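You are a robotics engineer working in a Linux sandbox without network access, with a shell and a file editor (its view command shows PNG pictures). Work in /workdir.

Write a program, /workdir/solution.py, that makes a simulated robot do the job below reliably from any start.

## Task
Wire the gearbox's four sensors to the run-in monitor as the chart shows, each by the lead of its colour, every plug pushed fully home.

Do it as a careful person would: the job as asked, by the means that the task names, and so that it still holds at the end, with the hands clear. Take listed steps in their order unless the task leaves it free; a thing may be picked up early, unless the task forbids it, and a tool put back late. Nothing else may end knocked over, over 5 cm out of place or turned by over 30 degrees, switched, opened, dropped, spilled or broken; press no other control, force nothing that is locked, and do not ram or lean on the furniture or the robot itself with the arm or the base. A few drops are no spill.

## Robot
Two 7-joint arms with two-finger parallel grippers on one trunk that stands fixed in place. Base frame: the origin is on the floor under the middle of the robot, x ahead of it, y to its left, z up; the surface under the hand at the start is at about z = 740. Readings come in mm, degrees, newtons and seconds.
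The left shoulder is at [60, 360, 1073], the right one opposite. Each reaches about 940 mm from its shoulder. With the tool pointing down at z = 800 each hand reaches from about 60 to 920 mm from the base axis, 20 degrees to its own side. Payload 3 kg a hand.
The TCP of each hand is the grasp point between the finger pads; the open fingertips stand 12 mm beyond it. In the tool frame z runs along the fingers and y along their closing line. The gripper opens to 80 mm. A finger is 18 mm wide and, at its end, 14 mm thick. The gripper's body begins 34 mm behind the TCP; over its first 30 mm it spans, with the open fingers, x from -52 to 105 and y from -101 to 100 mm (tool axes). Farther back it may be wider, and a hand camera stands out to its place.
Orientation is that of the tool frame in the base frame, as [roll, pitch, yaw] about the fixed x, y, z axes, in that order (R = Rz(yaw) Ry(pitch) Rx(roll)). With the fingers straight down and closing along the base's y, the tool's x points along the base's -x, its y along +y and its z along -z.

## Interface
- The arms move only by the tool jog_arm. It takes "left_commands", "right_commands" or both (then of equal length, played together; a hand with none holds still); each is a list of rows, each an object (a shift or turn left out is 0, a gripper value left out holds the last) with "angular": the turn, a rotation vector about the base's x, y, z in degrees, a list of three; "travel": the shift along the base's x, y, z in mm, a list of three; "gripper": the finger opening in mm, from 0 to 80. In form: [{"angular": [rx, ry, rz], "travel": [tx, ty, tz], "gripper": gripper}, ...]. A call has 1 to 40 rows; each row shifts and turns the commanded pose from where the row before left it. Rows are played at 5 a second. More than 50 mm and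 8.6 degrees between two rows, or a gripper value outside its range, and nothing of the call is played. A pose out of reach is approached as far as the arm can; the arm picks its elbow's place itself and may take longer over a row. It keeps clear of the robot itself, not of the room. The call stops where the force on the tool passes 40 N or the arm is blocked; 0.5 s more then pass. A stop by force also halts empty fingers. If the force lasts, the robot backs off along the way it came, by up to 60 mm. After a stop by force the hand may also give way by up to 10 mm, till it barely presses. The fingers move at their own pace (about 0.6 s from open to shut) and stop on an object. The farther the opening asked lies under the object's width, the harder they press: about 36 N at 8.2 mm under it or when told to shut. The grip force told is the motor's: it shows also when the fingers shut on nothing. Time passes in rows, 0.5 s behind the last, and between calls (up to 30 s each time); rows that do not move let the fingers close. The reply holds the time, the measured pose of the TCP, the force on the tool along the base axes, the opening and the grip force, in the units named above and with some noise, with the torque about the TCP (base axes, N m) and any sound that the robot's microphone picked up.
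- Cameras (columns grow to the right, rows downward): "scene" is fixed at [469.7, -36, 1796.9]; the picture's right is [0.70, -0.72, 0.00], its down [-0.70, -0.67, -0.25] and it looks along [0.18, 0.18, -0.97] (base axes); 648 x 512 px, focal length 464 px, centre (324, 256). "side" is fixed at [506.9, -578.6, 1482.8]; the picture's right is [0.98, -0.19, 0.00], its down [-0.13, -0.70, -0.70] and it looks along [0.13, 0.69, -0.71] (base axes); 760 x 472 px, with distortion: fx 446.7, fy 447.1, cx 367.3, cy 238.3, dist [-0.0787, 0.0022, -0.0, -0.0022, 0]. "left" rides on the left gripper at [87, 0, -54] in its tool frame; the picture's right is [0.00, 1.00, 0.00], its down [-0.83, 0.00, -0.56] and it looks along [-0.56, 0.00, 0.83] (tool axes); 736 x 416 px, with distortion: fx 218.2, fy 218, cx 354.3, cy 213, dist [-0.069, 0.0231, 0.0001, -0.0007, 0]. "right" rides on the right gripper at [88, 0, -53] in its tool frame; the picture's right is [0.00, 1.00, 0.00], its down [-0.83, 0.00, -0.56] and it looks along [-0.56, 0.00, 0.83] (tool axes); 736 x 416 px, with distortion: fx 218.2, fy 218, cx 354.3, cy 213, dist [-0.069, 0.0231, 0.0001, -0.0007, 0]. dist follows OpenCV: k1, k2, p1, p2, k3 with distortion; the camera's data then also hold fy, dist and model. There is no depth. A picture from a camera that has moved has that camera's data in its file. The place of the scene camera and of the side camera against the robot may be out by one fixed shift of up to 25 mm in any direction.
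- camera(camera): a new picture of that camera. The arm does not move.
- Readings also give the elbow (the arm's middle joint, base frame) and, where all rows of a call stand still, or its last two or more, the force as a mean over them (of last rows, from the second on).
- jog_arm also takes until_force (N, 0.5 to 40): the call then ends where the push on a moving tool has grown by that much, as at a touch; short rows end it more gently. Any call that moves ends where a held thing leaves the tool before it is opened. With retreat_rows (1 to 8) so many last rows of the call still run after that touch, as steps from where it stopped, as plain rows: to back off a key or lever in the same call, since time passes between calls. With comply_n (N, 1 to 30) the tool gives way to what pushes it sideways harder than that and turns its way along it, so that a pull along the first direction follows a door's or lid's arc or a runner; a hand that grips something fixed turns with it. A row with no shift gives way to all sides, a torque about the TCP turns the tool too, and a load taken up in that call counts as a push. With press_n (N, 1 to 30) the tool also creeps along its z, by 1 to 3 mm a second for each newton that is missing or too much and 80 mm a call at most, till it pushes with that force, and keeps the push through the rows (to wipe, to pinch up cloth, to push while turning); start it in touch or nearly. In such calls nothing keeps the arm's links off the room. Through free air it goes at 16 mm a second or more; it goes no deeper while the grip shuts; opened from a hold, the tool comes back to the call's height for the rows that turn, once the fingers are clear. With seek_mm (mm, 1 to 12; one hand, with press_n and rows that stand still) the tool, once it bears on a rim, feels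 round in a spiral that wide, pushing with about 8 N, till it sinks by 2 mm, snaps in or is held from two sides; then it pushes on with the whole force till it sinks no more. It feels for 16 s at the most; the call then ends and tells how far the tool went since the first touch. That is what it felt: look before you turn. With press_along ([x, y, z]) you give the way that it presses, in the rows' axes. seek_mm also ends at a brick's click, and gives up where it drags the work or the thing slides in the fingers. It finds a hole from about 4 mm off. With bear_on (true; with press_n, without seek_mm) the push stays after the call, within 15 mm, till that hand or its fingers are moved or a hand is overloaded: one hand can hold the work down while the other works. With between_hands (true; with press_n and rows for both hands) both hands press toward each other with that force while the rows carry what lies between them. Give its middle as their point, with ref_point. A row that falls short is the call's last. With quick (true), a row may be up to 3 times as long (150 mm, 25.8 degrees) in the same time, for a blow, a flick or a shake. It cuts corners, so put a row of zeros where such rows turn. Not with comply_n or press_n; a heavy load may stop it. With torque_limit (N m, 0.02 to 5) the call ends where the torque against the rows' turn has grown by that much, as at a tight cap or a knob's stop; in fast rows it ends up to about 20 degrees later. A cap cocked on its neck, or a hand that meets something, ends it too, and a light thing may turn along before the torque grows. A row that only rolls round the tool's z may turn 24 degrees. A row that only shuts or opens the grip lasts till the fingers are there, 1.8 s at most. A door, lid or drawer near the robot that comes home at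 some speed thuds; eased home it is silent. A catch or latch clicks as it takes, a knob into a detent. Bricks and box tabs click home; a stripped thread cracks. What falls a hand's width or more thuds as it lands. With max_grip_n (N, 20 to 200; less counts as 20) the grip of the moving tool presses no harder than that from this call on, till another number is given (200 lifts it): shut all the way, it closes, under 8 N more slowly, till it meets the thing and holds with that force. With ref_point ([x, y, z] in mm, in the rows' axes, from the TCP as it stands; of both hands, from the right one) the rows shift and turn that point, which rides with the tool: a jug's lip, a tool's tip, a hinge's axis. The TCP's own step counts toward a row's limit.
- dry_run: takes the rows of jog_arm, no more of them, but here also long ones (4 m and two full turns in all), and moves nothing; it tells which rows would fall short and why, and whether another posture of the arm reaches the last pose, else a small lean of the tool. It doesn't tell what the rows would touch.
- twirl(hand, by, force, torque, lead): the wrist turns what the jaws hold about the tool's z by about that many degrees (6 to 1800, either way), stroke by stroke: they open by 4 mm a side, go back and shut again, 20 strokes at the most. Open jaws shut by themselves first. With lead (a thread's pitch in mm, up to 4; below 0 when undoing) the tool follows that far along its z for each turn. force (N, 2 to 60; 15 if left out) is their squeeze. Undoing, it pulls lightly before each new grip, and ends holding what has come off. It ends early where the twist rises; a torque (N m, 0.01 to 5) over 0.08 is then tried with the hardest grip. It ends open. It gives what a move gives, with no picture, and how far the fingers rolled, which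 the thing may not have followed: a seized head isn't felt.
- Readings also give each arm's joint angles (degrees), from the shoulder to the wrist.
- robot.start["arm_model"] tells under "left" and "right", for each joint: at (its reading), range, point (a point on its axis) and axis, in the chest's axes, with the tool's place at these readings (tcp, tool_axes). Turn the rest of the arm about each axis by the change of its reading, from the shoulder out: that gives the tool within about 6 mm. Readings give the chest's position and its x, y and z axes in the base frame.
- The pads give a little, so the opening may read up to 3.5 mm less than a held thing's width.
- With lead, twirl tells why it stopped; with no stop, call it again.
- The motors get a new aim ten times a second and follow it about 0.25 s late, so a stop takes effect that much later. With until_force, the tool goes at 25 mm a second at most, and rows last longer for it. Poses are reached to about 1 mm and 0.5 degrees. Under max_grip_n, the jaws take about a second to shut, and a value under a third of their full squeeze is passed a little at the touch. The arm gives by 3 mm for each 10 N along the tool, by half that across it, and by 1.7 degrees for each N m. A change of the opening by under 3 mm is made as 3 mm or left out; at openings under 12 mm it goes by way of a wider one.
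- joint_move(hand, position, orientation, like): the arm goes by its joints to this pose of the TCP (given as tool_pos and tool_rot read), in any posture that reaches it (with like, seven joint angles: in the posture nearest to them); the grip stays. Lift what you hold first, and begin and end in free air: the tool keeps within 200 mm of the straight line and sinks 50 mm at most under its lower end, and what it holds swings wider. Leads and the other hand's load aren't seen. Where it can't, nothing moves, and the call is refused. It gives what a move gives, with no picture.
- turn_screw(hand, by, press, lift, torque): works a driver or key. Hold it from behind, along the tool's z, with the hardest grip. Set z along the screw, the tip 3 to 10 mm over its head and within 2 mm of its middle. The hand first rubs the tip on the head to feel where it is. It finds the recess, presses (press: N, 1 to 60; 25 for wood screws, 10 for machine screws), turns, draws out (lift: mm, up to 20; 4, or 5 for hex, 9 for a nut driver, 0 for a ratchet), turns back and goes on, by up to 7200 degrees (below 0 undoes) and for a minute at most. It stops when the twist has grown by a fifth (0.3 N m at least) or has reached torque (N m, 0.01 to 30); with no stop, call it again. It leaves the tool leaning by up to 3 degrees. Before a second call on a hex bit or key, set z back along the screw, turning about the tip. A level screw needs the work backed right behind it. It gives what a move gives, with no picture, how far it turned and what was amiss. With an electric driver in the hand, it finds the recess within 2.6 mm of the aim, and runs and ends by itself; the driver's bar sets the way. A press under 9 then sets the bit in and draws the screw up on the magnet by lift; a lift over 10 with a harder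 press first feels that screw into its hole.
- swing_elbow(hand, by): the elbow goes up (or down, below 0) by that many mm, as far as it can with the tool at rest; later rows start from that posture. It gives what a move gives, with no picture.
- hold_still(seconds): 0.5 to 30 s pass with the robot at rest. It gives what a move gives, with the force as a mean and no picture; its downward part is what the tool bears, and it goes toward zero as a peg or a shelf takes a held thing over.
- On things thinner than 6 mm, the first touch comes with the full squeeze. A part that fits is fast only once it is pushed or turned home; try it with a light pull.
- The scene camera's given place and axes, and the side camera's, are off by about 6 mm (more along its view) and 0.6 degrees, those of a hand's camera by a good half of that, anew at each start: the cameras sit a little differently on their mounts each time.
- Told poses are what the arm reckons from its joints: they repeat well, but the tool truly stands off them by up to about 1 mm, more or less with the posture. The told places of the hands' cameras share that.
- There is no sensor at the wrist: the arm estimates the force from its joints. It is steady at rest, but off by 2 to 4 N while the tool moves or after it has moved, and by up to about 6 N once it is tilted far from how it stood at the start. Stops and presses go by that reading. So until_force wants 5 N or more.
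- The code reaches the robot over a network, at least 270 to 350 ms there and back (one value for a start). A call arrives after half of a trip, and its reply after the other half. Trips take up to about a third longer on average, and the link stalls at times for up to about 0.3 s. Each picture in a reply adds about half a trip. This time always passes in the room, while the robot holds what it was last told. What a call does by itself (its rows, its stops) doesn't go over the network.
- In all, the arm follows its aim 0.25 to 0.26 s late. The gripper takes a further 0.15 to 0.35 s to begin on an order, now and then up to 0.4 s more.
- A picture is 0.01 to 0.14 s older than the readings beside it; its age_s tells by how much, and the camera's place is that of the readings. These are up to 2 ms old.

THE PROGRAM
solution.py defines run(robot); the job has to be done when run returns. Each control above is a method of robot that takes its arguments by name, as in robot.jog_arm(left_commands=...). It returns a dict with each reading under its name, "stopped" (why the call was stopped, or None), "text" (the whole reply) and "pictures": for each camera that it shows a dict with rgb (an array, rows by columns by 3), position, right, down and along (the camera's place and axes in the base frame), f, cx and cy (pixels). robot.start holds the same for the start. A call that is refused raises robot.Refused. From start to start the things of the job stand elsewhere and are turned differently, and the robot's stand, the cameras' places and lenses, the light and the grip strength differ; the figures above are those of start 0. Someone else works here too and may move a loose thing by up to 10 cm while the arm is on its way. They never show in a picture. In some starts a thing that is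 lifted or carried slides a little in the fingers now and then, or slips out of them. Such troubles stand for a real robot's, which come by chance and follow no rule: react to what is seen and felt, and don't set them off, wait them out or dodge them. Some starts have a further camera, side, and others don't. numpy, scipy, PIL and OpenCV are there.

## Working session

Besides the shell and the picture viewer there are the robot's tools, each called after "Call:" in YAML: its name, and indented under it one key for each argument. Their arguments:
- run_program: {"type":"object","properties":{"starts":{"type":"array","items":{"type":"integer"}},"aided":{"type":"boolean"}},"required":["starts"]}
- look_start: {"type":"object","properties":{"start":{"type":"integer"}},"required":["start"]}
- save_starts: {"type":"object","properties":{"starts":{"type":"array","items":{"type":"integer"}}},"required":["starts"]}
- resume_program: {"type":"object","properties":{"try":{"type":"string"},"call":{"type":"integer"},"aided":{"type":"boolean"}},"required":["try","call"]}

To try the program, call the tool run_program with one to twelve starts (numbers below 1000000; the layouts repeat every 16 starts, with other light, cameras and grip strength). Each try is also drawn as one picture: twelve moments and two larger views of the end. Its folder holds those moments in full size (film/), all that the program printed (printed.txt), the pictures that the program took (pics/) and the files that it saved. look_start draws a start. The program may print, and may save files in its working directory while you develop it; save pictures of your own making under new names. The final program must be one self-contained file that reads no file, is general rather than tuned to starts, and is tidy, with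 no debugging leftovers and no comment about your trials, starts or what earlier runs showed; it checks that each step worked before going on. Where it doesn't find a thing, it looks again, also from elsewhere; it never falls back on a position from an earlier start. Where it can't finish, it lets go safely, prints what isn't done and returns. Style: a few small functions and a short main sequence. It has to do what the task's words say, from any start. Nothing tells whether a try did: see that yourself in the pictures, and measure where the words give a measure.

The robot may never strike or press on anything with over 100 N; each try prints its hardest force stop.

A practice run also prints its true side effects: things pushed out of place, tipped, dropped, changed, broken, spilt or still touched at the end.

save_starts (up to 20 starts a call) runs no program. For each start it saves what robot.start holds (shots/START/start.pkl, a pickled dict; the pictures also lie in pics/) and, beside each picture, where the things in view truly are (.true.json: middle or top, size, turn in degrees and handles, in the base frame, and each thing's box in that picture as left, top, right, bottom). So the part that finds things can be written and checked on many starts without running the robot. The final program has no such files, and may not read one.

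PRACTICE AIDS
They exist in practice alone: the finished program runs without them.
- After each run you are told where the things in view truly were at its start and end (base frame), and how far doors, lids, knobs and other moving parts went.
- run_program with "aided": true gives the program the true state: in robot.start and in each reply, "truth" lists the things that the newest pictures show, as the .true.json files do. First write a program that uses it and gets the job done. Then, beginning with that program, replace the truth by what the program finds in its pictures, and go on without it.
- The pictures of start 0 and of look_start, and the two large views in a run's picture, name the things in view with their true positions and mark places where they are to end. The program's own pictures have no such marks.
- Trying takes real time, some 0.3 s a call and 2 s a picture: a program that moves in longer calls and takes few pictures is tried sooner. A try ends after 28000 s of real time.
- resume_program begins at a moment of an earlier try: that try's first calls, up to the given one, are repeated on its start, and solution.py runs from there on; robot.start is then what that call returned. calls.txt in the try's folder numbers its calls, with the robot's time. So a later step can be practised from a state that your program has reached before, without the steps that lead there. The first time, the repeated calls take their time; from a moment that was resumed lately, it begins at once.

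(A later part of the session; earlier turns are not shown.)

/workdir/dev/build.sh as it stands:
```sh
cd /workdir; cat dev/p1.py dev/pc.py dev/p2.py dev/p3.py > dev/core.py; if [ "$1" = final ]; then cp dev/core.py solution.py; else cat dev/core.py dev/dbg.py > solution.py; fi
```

```bash
cd /workdir; cat dev/p3.py
```

```text
# ---------------------------------------------------------------- planning

@functools.cache
def grasp_kinds():
    """Ways to take a lying plug, as poses in its own frame, with their openings and costs.

    Jaws that close askew turn the plug into line.  Only a low grasp from behind on the
    rear of the body will do for plugging in; the others serve to move it to a better place.
    """
    kinds = []
    for skew, flip, (tilt, lift), back in itertools.product(
            range(-70, 71, 10), (0, 180), ((30, 0), (20, 0), (10, 0), (0, 0), (0, 4)), (3, 11, 22, ON_CORD)):
        direct = back == 11 and not flip and tilt > 0
        if (back == 11 and not direct) or (back > 11 and (lift or abs(skew) > (60 if back == ON_CORD else 30))):
            continue
        slant, lean = np.radians([abs(skew), tilt])
        opening = min(OPEN, 2 * (12 + 9 * np.sin(slant)) / np.cos(slant))
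        height = 12 * np.cos(lean) + 9 * np.sin(lean) + 0.8 + lift
        cost = abs(skew) / 12 + abs(tilt - 20) / 20 + flip / 60 + (0 if direct else MOVE_COST + back / 4)
        behind = back - 2 * (direct and abs(skew) > 10)
        kinds.append((pose_of([-behind, 0, height - PLUG_RADIUS], skew + flip, tilt), opening, cost, direct, lift))
    poses, openings, costs, direct, lifts = map(np.array, zip(*kinds))
    hands = np.concatenate([placed([pose], opening) for pose, opening in zip(poses, openings)])
    ahead = np.where(poses[:, 0] > BODY[0][0], PIN_TIP - 3 - poses[:, 0], 0) * np.where(poses[:, 3] > 90, -1, 1)
    pins = np.array([pose[:3] * [1, 1, 0] + length * way(pose[3]) for pose, length in zip(poses, ahead)])
    hands = np.concatenate([hands, pins[:, None]], 1)
    swept = np.array([pose[:3] + grid(np.linspace(-9, 9, 4), np.linspace(-1, 1, 31) * (opening / 2 + 14))
                      @ [way(pose[3]), way(pose[3] + 90)] for pose, opening in zip(poses, openings)])
    return SimpleNamespace(poses=poses, openings=openings, costs=costs, direct=direct, hands=hands, swept=swept,
                           on_cord=poses[:, 0] == -ON_CORD, snag=(openings + 28) * np.where(lifts > 0, 0.8, 3.0))


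def from_plug(plug, points):
    return plug.centre + points @ [way(plug.heading), way(plug.heading + 90), UP]


def grasp_pose(plug, kind):
    local = grasp_kinds().poses[kind]
    return pose_of(from_plug(plug, local[:3]), wrap(plug.heading + local[3]), local[4])


def plugs_in(end):
    """Which kinds of grasp let the hand push the plug home in this end's socket."""
    kinds = grasp_kinds()
    return kinds.direct & np.isin(kinds.poses[:, 4], end.unit.tilts)


def room_costs(site, plug, *colours):
    """The cost of each kind of grasp: infinite without room, high where cords of other colours are caught."""
    kinds = grasp_kinds()
    cords = site.other_cords(*colours)[site.cells(from_plug(plug, kinds.swept))].mean(1)
    return np.where(site.clearance(from_plug(plug, kinds.hands)) >= 0, kinds.costs + cords * kinds.snag, np.inf)


def grasp_costs(site, end, plug=None, gone=None):
    costs = room_costs(site, plug or end.plug, end.colour, gone)
    return costs + end.failures + MOVE_COST * (grasp_kinds().direct & ~plugs_in(end))


def outward_of(end, point):
    """How far a point is before this end's unit, and how far beyond its socket toward the arm's side."""
    offset = point - end.at([0, 0, 0])
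    return -offset @ way(end.unit.yaw), offset @ way(end.unit.yaw + 90) * OUTWARD[end.arm.side]


def cover(end, point):
    """How much this end's cord, once it is plugged in, is apt to get in the way of a plug at the point."""
    before, beyond = outward_of(end, point)
    loop = max(35, outward_of(end, end.plug.centre)[1] / 3) if end.plug else 35
    return np.interp(beyond, [-220, -60, -30, loop, loop + 20], [0, 5, 14, 14, 0]) * np.interp(before, [240, 340], [1, 0])


def effort(site, ends, end, after=None):
    """The cost of the best grasp on an end, as things lie or after another end is plugged in."""
    site = site.among(ends, end, after).plus(seated=[after] if after else [])
    gone = after.colour if after and after.unit is end.unit else None
    return min(grasp_costs(site, end, gone=gone).min(), 2 * HOPELESS)


def harm(site, ends, first, other):
    """How much worse it gets for a lying plug if another is plugged in before it."""
    if first is other:
        return 0.0
    place = other.plug.centre
    exposed = np.interp(outward_of(other, place)[0], [30, 110], [2, 0]) + np.interp(
        abs(place[1] - site.middle[1]), [150, 350], [0.6, 0])
    drag = max(np.linalg.norm(place - first.at([-80, 0, -40])) - LEAD_REACH, 0) / 5 if other is first.partner else 0
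    return effort(site, ends, other, first) - effort(site, ends, other) + cover(first, place) + drag + exposed


def rescue(site, ends, efforts):
    """The step that frees a plug which is hidden or cannot be taken as it lies; None if there is none."""
    stuck = [end for end in ends if end.state == 'loose' and efforts.get(end, HOPELESS) >= HOPELESS]
    free = sorted((end for end in efforts if end not in stuck and len(end.laid_at) < 3), key=efforts.get)
    for end, neighbour in itertools.product(stuck, free):
        if end.plug and effort(site, [other for other in ends if other is not neighbour], end) < HOPELESS:
            return neighbour, 'move'
    end = min(stuck, key=lambda end: end.drags, default=None)
    return (end, 'drag') if end and end.drags < 5 else None


def next_step(site, ends):
    """Which end to take next, and whether to 'plug' it in, 'move' it aside, or 'drag' it out by its cord.

    Stuck plugs are freed first.  The order of plugging is the one that does the waiting plugs
    least harm; one that would still suffer more than it costs to move it is moved first.
    """
    efforts = {end: effort(site, ends, end) for end in ends if end.plug}
    if step := rescue(site, ends, efforts):
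        return step
    lying, now = list(efforts), np.array(list(efforts.values()))
    if not (now < HOPELESS).any():
        raise Trouble('no loose plug is seen where a hand can take it')
    harms = np.array([[harm(site, ends, first, other) for other in lying] for first in lying])
    turns = np.array(list(itertools.permutations(range(len(lying)))))
    suffered = ((turns[:, :, None] < turns[:, None, :]) * harms).sum(1)
    moving = np.where(now < HOPELESS, [MOVE_COST * 3 ** len(end.laid_at) for end in lying], np.inf)
    opening = now[turns.argmin(1)]
    best = (np.minimum(suffered, moving).sum(1) + opening / 20 + 1000 * (opening >= HOPELESS)).argmin()
    excess = suffered[best] - moving
    return (lying[excess.argmax()], 'move') if excess.max() > 0 else (lying[turns[best].argmin()], 'plug')


def route(site, start, goal, opening, floor):
    """Poses from over start to over goal that clear the map, rising to floor mm over the bench."""
    length = np.linalg.norm((goal - start)[:2])
    shares = np.linspace(0, 1, int(max(length / 30, np.abs(goal - start)[3:].max() / 7)) + 2)
    poses = start + np.outer(shares, goal - start)
    needed = poses[:, 2] - site.plus(margin=12).clearance(placed(poses, opening))
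    lowest = np.maximum(poses[:, 2], site.level + np.minimum(floor, 40 + shares * length))
    poses[:, 2] = ndimage.maximum_filter1d(np.maximum(needed, lowest), 3)
    return poses


def travel(arm, site, goal, floor=90.0, grip=None):
    """Rise, cross over and come down on the goal, feeling the way where there is little room."""
    opening = max(arm.reading('width'), grip or 0)
    poses = route(site, arm.pose(), goal, opening, floor)
    if poses[0, 2] > arm.pose()[2] + 2:
        arm.move(poses[0], step=20)
    arm.move(*poses[1:], grip=grip)
    if site.plus(margin=8).clearance(placed([goal], opening))[0] > 0:
        arm.move(goal, step=20)
    elif arm.feel(goal, step=5) > 4:
        raise Trouble(f'the {arm.side} hand has met something on its way down')


def can_travel(arm, site, goal, opening, *then):
    """Whether the arm gets there with some turn of the wrist to spare."""
    poses = route(site, arm.pose(), goal, opening, 90.0)
    spare = [0, 0, 0, 8 * np.sign(goal[3]), 0]
    return arm.reaches(poses[0], *(pose + spare for pose in (poses[-1], goal, *then)))


def cheapest_grasp(arm, site, plug, costs):
    """The cheapest kind of grasp that the arm can reach; None if there is none."""
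    refused = []
    for kind in np.argsort(costs)[:np.isfinite(costs).sum()]:
        pose = grasp_pose(plug, kind)
        if any(pose[3] * yaw > 0 and abs(pose[3]) >= abs(yaw) for yaw in refused):
            continue
        if can_travel(arm, site, raised(pose, HOVER), grasp_kinds().openings[kind], pose):
            return kind
        refused.append(pose[3])
    return None


# ---------------------------------------------------------------- handling plugs

@dataclass
class Hold:
    """A plug in the fingers: its middle from the TCP (ahead, left, up) with the hand at this tilt."""
    offset: np.ndarray
    tilt: float
    flipped: bool = False
    fit_to_plug: bool = True

    def pose_for(self, centre, heading):
        """The hand's pose that puts the plug level at this place."""
        yaw = wrap(heading + 180 * self.flipped)
        return pose_of(centre - self.offset @ [way(yaw), way(yaw + 90), UP], yaw, self.tilt)


def close_on(arm, pose, opening):
    """Come down on a grasp from above and shut the fingers.  Returns by how much they stayed high."""
    arm.move(raised(pose, HOVER), grip=opening, step=15)
    short = arm.feel(raised(pose, 16), step=5)
    short = arm.feel(pose) if short < 3 else short + 16
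    if short > 5:
        raise Trouble(f'the {arm.side} fingers do not get down to their grasp')
    if not EMPTY < arm.grip(0) < 20:
        arm.grip(opening)
        raise Trouble(f'the {arm.side} fingers have no proper hold')
    return short


def pick(site, ends, end, for_plugging):
    """Look at the plug from close by, take it, and check that the fingers hold it."""
    arm, kinds, site = end.arm, grasp_kinds(), site.among(ends, end)
    extra = 0 if for_plugging else MOVE_COST * plugs_in(end)
    kind = cheapest_grasp(arm, site, end.plug, grasp_costs(site, end) + extra)
    if kind is None:
        end.failures = end.failures + HOPELESS / 2
        raise Trouble(f'the {end} is out of reach')
    difference = np.abs(kinds.poses - kinds.poses[kind])
    alike = (difference[:, 3] <= 10) & (difference[:, :3].max(1) < 4)
    end.failures = end.failures + 6.0 * alike + 9.0
    travel(arm, site.plus(lying=[end.plug]), raised(grasp_pose(end.plug, kind), HOVER), grip=kinds.openings[kind])
    plug = fit_lying(Sight(arm.look(), end.colour, ends), end.plug)
    costs = np.where(alike, grasp_costs(site, end, plug), np.inf) + MOVE_COST * (kinds.direct != kinds.direct[kind])
    cramped = np.isinf(costs.min())
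    if plug.fit < 0.8 or np.linalg.norm(plug.centre - end.plug.centre) > (4.5 if cramped else 15):
        raise Trouble(f'the {end} is not lying as it was seen')
    if cramped:
        plug.heading = end.plug.heading
    elif np.isinf(costs[kind]):
        kind = costs.argmin()
    short = close_on(arm, grasp_pose(plug, kind), kinds.openings[kind])
    behind, _, _, turn, tilt = kinds.poses[kind]
    flipped = abs(turn) > 90
    offset = np.array([behind * (1 if flipped else -1), 0, plug.centre[2] - arm.pose()[2]])
    clean = abs(arm.reading('width') - HELD_WIDTH) < 1.3 and short < 2.5
    if outward_of(end, arm.pose()[:3])[0] < 55:
        arm.move(raised(arm.pose(), 12) - [*(15 * way(end.unit.yaw)), 0, 0])
    return Hold(offset, tilt, flipped, bool(plugs_in(end)[kind] and clean))


def distance_to_line(point, start, stop):
    share = np.clip((point - start) @ (stop - start) / np.sum((stop - start) ** 2), 0, 1)
    return np.linalg.norm((start + share * (stop - start) - point)[:2])


def free_places(site, ends, end, hold):
    """Hand poses for laying a held plug where it can wait and then be taken cleanly, the best first."""
    unit, partner, side = end.unit, end.partner, OUTWARD[end.arm.side]
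    site, others = site.among(ends, end), [other for other in ends if other is not end]
    later = site.plus(seated=others)
    room = ndimage.distance_transform_edt((site.other_cords(end.colour) < 0.4) & (site.heights == 0)) * site.CELL
    socket = partner.at([-80, 0, -40])
    anchor = partner.plug.centre if partner.plug else socket
    places = []
    for spot in unit.at(grid(np.arange(-260, -100, 10), side * np.arange(-60, 281, 20), [PLUG_RADIUS])):
        lead = spot - anchor
        heading = side * np.clip(abs(np.degrees(np.arctan2(lead[1], lead[0]))), 60, 90)
        pose = hold.pose_for(spot, heading)
        retake = pose_of(spot - 11 * way(heading) + 8.2 * UP, heading, 30)
        too_far = max(np.linalg.norm(spot - socket) - LEAD_REACH, 0)
        if (too_far and partner.state != 'loose') or site.clearance(placed([raised(pose, 1)], 30))[0] < 0:
            continue
        crowding = np.clip(34 - room[site.cells(spot + np.outer([-20, -8, 5], way(heading)))], 0, None).mean()
        covered = sum(cover(other, spot) / (1 + (outward_of(end, other.at([0, 0, 0]))[1] > 0))
                      for other in others if other.state == 'loose')
        covering = sum(max(30 - distance_to_line(other.plug.centre, spot, anchor), 0)
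                       for other in others if other.plug and other is not partner)
        drag = max(np.linalg.norm(lead) - LEAD_LENGTH, 0) / np.interp(outward_of(partner, anchor)[0], [40, 90], [2, 15])
        cramped = later.clearance(placed([retake], 24))[0] < 0
        tried = sum(np.linalg.norm(spot - place) < 45 for place in end.laid_at[:-1])
        places.append((crowding + covered + covering / 3 + drag + too_far / 10 + 30 * cramped + 15 * tried
                       + np.linalg.norm(spot - end.plug.centre) / 40, pose))
    return [pose for _, pose in sorted(places, key=lambda place: place[0])]


def lay_down(site, ends, end, hold):
    arm, around = end.arm, site.among(ends, end)
    if arm.reading('width') < EMPTY:
        raise Trouble(f'the {end} has slipped from the fingers')
    for pose, turn in itertools.product(free_places(site, ends, end, hold)[:30:3], (0, 15, 30)):
        goal = pose - [0, 0, 0, turn * np.sign(pose[3]), 0]
        if around.clearance(placed([raised(goal, 1)], 30))[0] >= 0 and can_travel(arm, around, goal, RELEASE):
            travel(arm, around, raised(goal, 20), floor=60)
            arm.feel(raised(goal, 1))
            arm.grip(RELEASE)
            end.laid_at, end.failures = (*end.laid_at, goal[:3]), 0.0
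            return
    raise Trouble(f'there is no free place for the {end}')


def cord_grasp(site, arms, chain, colour):
    """The arm, pose and opening that take a cord most cleanly near the start of its chain, and the length to there."""
    kinds = grasp_kinds()
    lengths = np.cumsum(np.linalg.norm(np.diff(chain, axis=0), axis=1))
    options = []
    for before, spot, after, length in zip(chain, chain[1:], chain[2:], lengths):
        heading = np.degrees(np.arctan2(*(before - after)[1::-1]))
        handle = Plug(np.array([*spot[:2], site.level + PLUG_RADIUS]) + ON_CORD * way(heading), heading)
        costs = np.where(kinds.on_cord, room_costs(site, handle, colour), np.inf)
        options.append((costs.min() + length / 50, handle, costs, length))
    for _, handle, costs, length in sorted(options, key=lambda option: option[0])[:6]:
        arm = arms[int(handle.centre[1] < site.middle[1])]
        if (kind := cheapest_grasp(arm, site, handle, costs)) is not None:
            return arm, grasp_pose(handle, kind), kinds.openings[kind], length
    raise Trouble(f'the {colour} cord is nowhere free to be taken')


def drag_out(site, posts, ends, end):
    """Draw a plug that is hidden or out of the fingers' reach away from the units by its cord."""
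    end.drags, partner, site = end.drags + 1, end.partner, site.among(ends)
    if end.plug:
        chain = trace_cord(site, end.colour, end.plug.centre)
    elif partner.plug or partner.state != 'loose':
        chain = trace_cord(site, end.colour, partner.plug.centre if partner.plug else partner.at([-50, 0, -40]))[::-1]
    else:
        raise Trouble(f'the {end.colour} lead is not seen')
    arm, pose, opening, length = cord_grasp(site, [arm for arm, _ in posts], chain, end.colour)
    make_room(posts, arm)
    travel(arm, site, raised(pose, HOVER), grip=opening)
    close_on(arm, pose, opening)
    reach = length + 30 + 30 * end.drags
    back = np.clip(chain[0, 0] - site.middle[0] + 290, 0, 0.95 * reach)
    across = np.sqrt(reach ** 2 - back ** 2) * np.sign(pose[1] - chain[0, 1])
    goal = pose_of([chain[0, 0] - back, chain[0, 1] + across, pose[2] + 14], pose[3] / 2, pose[4])
    travel(arm, site, goal, floor=45)
    arm.grip(RELEASE)
    end.failures = 0.0


def snapped(reply):
    return 'snap' in str(reply.get('heard'))


def push_home(end):
    """Push the held plug on along the socket, a little faster the second time.  True if it is heard to snap in."""
    arm, axis = end.arm, way(end.unit.yaw)
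    for step in (1.5, 3.0):
        room = min(outward_of(end, arm.pose()[:3])[0] - 8, 21)
        if room > step and snapped(arm.jog([{'travel': (step * axis).tolist()}] * int(room / step), until_force=36)):
            return True
    return False


def leave(end):
    """Let go of a plug in its socket and draw back."""
    arm, axis = end.arm, way(end.unit.yaw)
    end.state, end.plug, end.failures = 'home', None, 0.0
    arm.grip(RELEASE)
    arm.move(raised(arm.pose(), 30) - [*(8 * axis), 0, 0], step=10)
    arm.move(pose_of(end.at([-55, 0, 125]), end.unit.yaw, 15))


def plug_in(site, ends, end, hold):
    """Carry the held plug to its socket, feel the pin in and push it home.  False if it stays in the fingers."""
    arm, axis = end.arm, way(end.unit.yaw)
    ready = hold.pose_for(end.at([-PIN_TIP - 20, 0, 0.5]), end.unit.yaw)
    travel(arm, site.among(ends, end), ready - [*(25 * axis), 0, 0])
    for spiral in (3, 6):
        arm.move(ready)
        arm.move(ready)
        if abs(arm.reading('width') - HELD_WIDTH) > 1.5:
            return False
        if snapped(arm.jog([{}] * 5, press_n=30, seek_mm=spiral, press_along=axis.tolist())) or push_home(end):
            leave(end)
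            return True
        arm.jog([{'travel': (-4 * axis).tolist()}] * 7)
    return False


def press_again(site, end):
    """Take hold of a plug that stands out of its socket and push it home."""
    arm, hold = end.arm, Hold(np.array([11.0, 0.0, -8.2]), 30.0)
    pose = hold.pose_for(end.at([-SEATED - end.gap, 0, 1]), end.unit.yaw)
    end.pushes += 1
    travel(arm, site, raised(pose, HOVER), grip=RELEASE + 4)
    close_on(arm, pose, RELEASE + 4)
    arm.taken_at = None
    push_home(end)
    leave(end)


# ---------------------------------------------------------------- the job

def lookout(arm, unit, shift=(0, 0)):
    return pose_of(unit.at([-126 + shift[0], (100 + shift[1]) * OUTWARD[arm.side], 270]), unit.yaw, -12)


def make_room(posts, worker):
    for arm, unit in posts:
        if arm is not worker:
            arm.move(lookout(arm, unit, (0, 150)))


def rest(arm, site, pose):
    """Bring the empty hand to a pose high over the bench, in an easy posture."""
    try:
        travel(arm, site, pose, grip=OPEN)
    except Trouble:
        arm.move(raised(arm.pose(), max(pose[2] - arm.pose()[2], 0)))
    if np.abs(arm.reading('joint angles')[::2]).max() > 40 or np.abs(arm.pose() - pose).max() > 5:
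        arm.unwind(pose)


def survey(posts, ends, shift):
    """Look down on the bench with both hands, and note where each loose plug lies."""
    site, views = Site(ends), []
    for arm, unit in posts:
        rest(arm, site, lookout(arm, unit, shift))
    for arm, unit in posts:
        views.append(View(arm.picture(), arm.mount))
        arm.bench = views[-1].bench
    for colour in COLOURS:
        loose = [end for end in ends if end.colour == colour and end.state == 'loose']
        plugs = sorted(find_plugs(site, views, ends, colour)[:len(loose)], key=lambda plug: -plug.centre[1])
        if len(plugs) == 1 and len(loose) == 2 and plugs[0].centre[1] < site.middle[1]:
            loose.reverse()
        for end in ends:
            if end.colour == colour:
                end.plug = dict(zip(loose, plugs)).get(end)
    return site


def inspect(posts, ends, shift):
    """Look closely at each unit's sockets, and note which plugs are home."""
    for arm, unit in posts:
        travel(arm, Site(ends), pose_of(unit.at([-45, shift[1] / 4, 165]), unit.yaw, 10), grip=OPEN)
        view = arm.look()
        for end in ends:
            if end.unit is unit:
                end.gap = gap_of(view, end)
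                end.state = 'loose' if end.gap is None else 'started' if end.gap > 2.5 + end.pushes else 'home'
        arm.move(lookout(arm, unit))


def let_go(arm, site):
    """Put back what the hand holds where it took it, open the fingers a little and rise clear."""
    with contextlib.suppress(Trouble):
        if arm.taken_at is not None and arm.reading('width') > EMPTY:
            travel(arm, site, raised(arm.taken_at, 6), floor=60)
    with contextlib.suppress(Trouble):
        if arm.taken_at is not None or arm.reading('width') < RELEASE - 2:
            arm.grip(min(max(RELEASE, arm.reading('width') + 6), OPEN))
        if arm.pose()[2] < site.level + 150:
            arm.feel(raised(arm.pose(), 50), step=5)


def prepare(posts):
    """Measure the cameras' mounts and find the units."""
    for arm, _ in reversed(posts):
        retry(arm.calibrate, (380, 340, 420))
    for arm, unit in posts:
        retry(functools.partial(locate, arm, unit), ((430, 200), (480, 80), (380, 320), (530, 260)))
        arm.move(lookout(arm, unit))


def read_chart(posts, shift):
    """Compare the chart with the units' labels, both seen from this far aside.  Returns the ends to plug in."""
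    fronts = []
    for arm, unit in posts:
        arm.move(pose_of(unit.at([-80, shift / 2, 150]), unit.yaw, 34))
        fronts.append(arm.look())
        arm.move(lookout(arm, unit))
    reader, gearbox = posts[0]
    make_room(posts, reader)
    reader.move(pose_of(gearbox.at([-60, shift - 100, 305]), gearbox.yaw, 50))
    chart = reader.look()
    reader.move(lookout(reader, gearbox))
    columns = zip(*(chart_row(chart, gearbox, colour) for colour in COLOURS))
    ends = [[End(colour, arm, unit, index) for colour, index in zip(COLOURS, matching_sockets(front, unit, signs))]
            for (arm, unit), front, signs in zip(posts, fronts, columns)]
    for first, second in zip(*ends):
        first.partner, second.partner = second, first
    return [end for lead in zip(*ends) for end in lead]


def work(posts, ends, site):
    """Do the next thing that is needed."""
    started = [end for end in ends if end.state == 'started']
    end, action = (started[0], 'press') if started else next_step(site, ends)
    if action == 'drag':
        return drag_out(site, posts, ends, end)
    make_room(posts, end.arm)
    if action == 'press':
        return press_again(site, end)
    hold = pick(site, ends, end, action == 'plug')
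    if not (action == 'plug' and hold.fit_to_plug and plug_in(site, ends, end, hold)):
        lay_down(site, ends, end, hold)


def wire(posts, ends):
    """Work till all plugs are seen to be home.  After any trouble, look at everything afresh from elsewhere."""
    shifts = itertools.cycle(((0, 0), (-50, 90), (30, -60)))
    shift, doubt = next(shifts), False
    for _ in range(ROUNDS):
        try:
            if doubt or all(end.state == 'home' for end in ends):
                inspect(posts, ends, shift)
                if all(end.state == 'home' for end in ends):
                    return
            site = survey(posts, ends, shift)
            if not doubt and any(end.state == 'loose' and not end.plug for end in ends):
                raise Trouble('a loose plug is not seen')
            doubt = False
            work(posts, ends, site)
        except Trouble as trouble:
            print(f'Trying again: {trouble}')
            shift, doubt = next(shifts), True
            for arm, _ in posts:
                let_go(arm, Site(ends))
    with contextlib.suppress(Trouble):
        inspect(posts, ends, shift)


def run(robot):
    posts = [(Arm(robot, side), unit) for side, unit in zip(OUTWARD, new_units())]
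    try:
        prepare(posts)
        ends = retry(functools.partial(read_chart, posts), (0, -40, 40))
    except Trouble as trouble:
        print(f'Not done: no lead is plugged in, because {trouble}.')
        return
    wire(posts, ends)
    missing = [str(end) for end in ends if end.state != 'home']
    print(f"Not done, as these are not home: {'; '.join(missing)}." if missing else 'All eight plugs are home.')
```

```bash
cd /workdir; cp solution.py dev/probe_posture.py; cat solution.py | tail -60; cat dev/dbg.py; cat dev/det.sh; sh dev/build.sh
```

```text
            work(posts, ends, site)
        except Trouble as trouble:
            print(f'Trying again: {trouble}')
            shift, doubt = next(shifts), True
            for arm, _ in posts:
                let_go(arm, Site(ends))
    with contextlib.suppress(Trouble):
        inspect(posts, ends, shift)


def run(robot):
    posts = [(Arm(robot, side), unit) for side, unit in zip(OUTWARD, new_units())]
    try:
        prepare(posts)
        ends = retry(functools.partial(read_chart, posts), (0, -40, 40))
    except Trouble as trouble:
        print(f'Not done: no lead is plugged in, because {trouble}.')
        return
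    wire(posts, ends)
    missing = [str(end) for end in ends if end.state != 'home']
    print(f"Not done, as these are not home: {'; '.join(missing)}." if missing else 'All eight plugs are home.')

KEY = {530.7: ([105, 32, -105, 130, 25, 68, 0], 525), 499.4: ([100, 42, -100, 130, 35, 70, 0], 525), 631.9: ([100, 42, -100, 130, 35, 70, 0], 590)}
def run(robot):
    global EASY_JOINTS
    k = float(robot.start['pictures']['scene']['position'][0]); like, limit = KEY[min(KEY, key=lambda x: abs(x - k))]
    print(like, limit)
    Arm(robot, 'right').move(pose_of([400, -480, 1100], 0, 0))
    arm = Arm(robot, 'left'); rng = np.random.default_rng(3); rests = []
    def J(): return arm.reading('joint angles').round().astype(int).tolist()
    bad = 0; top = []; signs = []
    for case in range(80):
        fx = rng.choice([585, 635, 635, 685, 685]); mon = case % 2
        cy = rng.choice([150, 200, 250, 300]); cy = 310 - cy if mon else cy
        sy = cy + rng.choice([-1.5, -.5, .5, 1.5]) * (52 if mon else 60); tilt = 30 if mon else 20
        px, py = fx - rng.uniform(90, 290), cy + rng.uniform(-20, 240); yaw = rng.uniform(60, 105)
        moving = case % 8 > 5
        if moving: yaw = rng.uniform(-130, 30)
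        look = np.array([fx - 126, cy + 100, 1010, 0, -12.])
        try: arm.move(raised(arm.pose(), 1010 - arm.pose()[2]), look)
        except Trouble: print('short on the way back', J())
        try:
            near = np.hypot(look[0] - 60, look[1] - 360) < limit
            EASY_JOINTS = like if near else [0, 0, 0, 125, 0, 65, 0]
            arm.unwind(look)
            if near: signs.append(J()[1])
        except Trouble as e: print('refused', J(), str(e)[:100])
        js = [J()]; short = []
        if not arm.reaches(*np.array([[px, py, 850, yaw + 8 * np.sign(yaw), tilt], [px, py, 756, yaw + 8 * np.sign(yaw), tilt]])):
            print(case, 'dry', [int(v) for v in (fx, sy, px, py, yaw, tilt)], str(js[0]).replace(' ', '')); continue
        then = (('carry', [[px, py, 830, yaw, tilt], [fx - 82, sy, 830, 0, tilt], [fx - 82, sy, 794, 0, tilt]]), ('ready', [[fx - 57, sy, 794, 0, tilt]]), ('push', [[fx - 24, sy, 794, 0, tilt]]))
        if moving: then = (('lay', [[px, py, 830, yaw, tilt], [fx - 200, cy + 100, 830, 90 * np.sign(yaw + 30), tilt], [fx - 200, cy + 100, 775, 90 * np.sign(yaw + 30), tilt]]),)
        for tag, poses in (('hover', [[px, py, 850, yaw, tilt]]), ('down', [[px, py, 772, yaw, tilt]]), *then):
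            try: arm.move(*np.array(poses, float), step=35 if tag != 'push' else 1.5)
            except Trouble: short.append(tag); break
            finally: js.append(J())
        m = np.abs(js[-2:]).max(0); top.append(m[[0, 2, 4]].max())
        if short or (top[-1] > 150 and not moving): print(case, short, [int(v) for v in (fx, sy, px, py, yaw, tilt)], str([js[0], js[-1]]).replace(' ', ''))
        bad += bool(short)
    print('short', bad, np.percentile(top, [50, 90]), np.percentile(signs, [0, 10, 50, 100]))


# ======== development logging
import pickle, time, inspect as _inspect
np.set_printoptions(suppress=True, precision=1, linewidth=170)
LOG = []; TRUTH = [None]; DETAIL = open('detail.txt', 'w'); STEPS = []
def D(*a):
    print(*a, file=DETAIL, flush=True)
def _picture(self):
    r = self.robot.camera(camera=self.side); TRUTH[0] = r.get('truth')
    pic = r['pictures'][self.side]
    tag = [f.function for f in _inspect.stack()[1:5] if f.function not in ('look', 'wrapped')][0]
    LOG.append(dict(tag=tag, side=self.side, pic=pic, tcp=self.reading('tool_pos'), axes=self.axes(), mount=self.mount.copy(), bench=self.bench, truth=r.get('truth'), n=len(LOG), joints=self.reading('joint angles')))
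    return pic
Arm.picture = _picture
_jog = Arm.jog
def _j(self, rows, **o):
    if 'seek_mm' in o and TRUTH[0] is not None:
        self.picture(); LOG[-1].update(tag='ready'); ts = [t for t in TRUTH[0] if 'plug' in t['name']]
        t = min(ts, key=lambda t: np.linalg.norm(t['centre'] - self.pose()[:3])) if ts else None
        D(f'   ready pic{len(LOG) - 1}', t and (t['centre'] - self.pose()[:3], t['centre'], t.get('tilt')), self.reading('joint angles').round().astype(int).tolist())
    r = _jog(self, rows, **o)
    if r.get('heard') or (r['stopped']) or 'seek_mm' in o or 'out of reach' in r['text']:
        extra = [l for l in r['text'].split('\n') if not l.startswith(('left_', 'right_', 'chest', 'time', 'stops so', 'left joints', 'right joints'))]
        extra = [e.split('; the commanded pose')[0].replace('the force on the tool', 'force').replace(f' ({self.side} hand)', '').replace(f'the {self.side} tool went since the first touch:', 'went').replace('it sank and bears again, or is held from two sides', 'sank').replace('changed by as much as was asked', 'rose')[:130] for e in extra]
        D('     jog', self.side[0], r['time'], o.get('seek_mm') and 'seek' or o.get('until_force'), self.pose(), self.reading('wrist_force'), self.reading('width'), extra)
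    return r
Arm.jog = _j
_un = Arm.unwind
def _u(self, pose):
    a = self.reading('joint angles').round().astype(int).tolist(); _un(self, pose); pass
    if np.abs(a)[::2].max() > 90 or self.reply['stopped']: D('   unwind', self.side, a, self.reading('joint angles').round().astype(int).tolist(), self.reply['stopped'])
Arm.unwind = _u
def spy(name, after):
    f = globals()[name]
    def wrapped(*a, **k):
        r = f(*a, **k); after(r, *a, **k); return r
    globals()[name] = wrapped
def rel(end, p): return str(((p - end.unit.origin)[:2] * [1, OUTWARD[end.arm.side]]).round().astype(int).tolist()).replace(' ', '')
def nm(e): return e.colour[0] + e.unit.name[0]
spy('survey', lambda r, posts, ends, shift: D(f't={max(a.reply["time"] for a, _ in posts)} pic{len(LOG) - 2}', ' '.join(nm(x) + (f'{rel(x, x.plug.centre)}{x.plug.heading:.0f}' if x.plug else ':' + x.state) for x in ends if x.state != 'home')))
spy('next_step', lambda r, site, ends: (D('  ->', r[1], nm(r[0])), STEPS.append(nm(r[0]) + ('' if r[1] == 'plug' else ':' + r[1]))))
spy('cheapest_grasp', lambda k, arm, site, plug, costs: D('   grasp', None if k is None else (grasp_kinds().poses[k].tolist(), round(float(costs[k]), 1))))
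spy('pick', lambda h, site, ends, end, f: (D('   hold', h.offset, h.fit_to_plug, end.arm.reading('width')), h.fit_to_plug or not f or STEPS.append('m')))
spy('cord_grasp', lambda r, site, arms, chain, c: D('   cord', r[0].side, r[1], round(r[3]), len(chain)))
spy('drag_out', lambda r, site, posts, ends, end: D('   dragged', [a.pose() for a, _ in posts if a.pose()[2] < 900]))
spy('plug_in', lambda r, *a: r or (D('   NOT IN'), STEPS.append('nosnap')))
spy('press_again', lambda r, site, end: (D('   pressed', nm(end)), STEPS.append(nm(end) + ':press')))
spy('inspect', lambda r, posts, ends, shift: D(f'   inspect pic{len(LOG) - 2}', ' '.join(f'{nm(e)}:{e.gap:.1f}' for e in ends if e.gap is not None)))
spy('lay_down', lambda r, site, ends, end, hold: D('   laid', rel(end, end.arm.pose()[:3]), end.arm.pose()[2:]))
spy('read_chart', lambda r, posts, shift: D('   chart', [(e.colour, e.index) for e in r], posts[0][0].reading('joint angles')))
_ns = next_step
def next_step(site, ends):
    STATES.append((len(LOG) - 2, {c: v.astype(np.float16) for c, v in site.cords.items()}, [dict(colour=e.colour, side=e.arm.side, unit=(e.unit.origin, e.unit.yaw), index=e.index, state=e.state, plug=e.plug and (e.plug.centre, e.plug.heading), failures=e.failures, laid_at=e.laid_at, drags=e.drags) for e in ends]))
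    return _ns(site, ends)
STATES = []
_Ti = Trouble.__init__
def _ti(self, *a): _Ti(self, *a); D('   TROUBLE', str(a[0])[:110]); STEPS.append('T')
Trouble.__init__ = _ti
_run = run; _print = print
def print(*a, **k):
    if 'file' in k or not str(a[0]).startswith('Trying'): _print(*a, **k)
def run(robot):
    try: _run(robot)
    finally:
        pickle.dump(LOG, open('log.pkl', 'wb')); pickle.dump(STATES, open('states.pkl', 'wb')); print(' '.join(STEPS))
#!/bin/sh
# compact view of a detail log: drops uneventful lines
for r in "$@"; do echo "== $r"; grep -v "ready pic\|seek.*heard: snap\|grasp (.*, [0-5]\.[0-9])$\|hold .* True" /workdir/runs/$r/detail.txt | cut -c1-215; done
```

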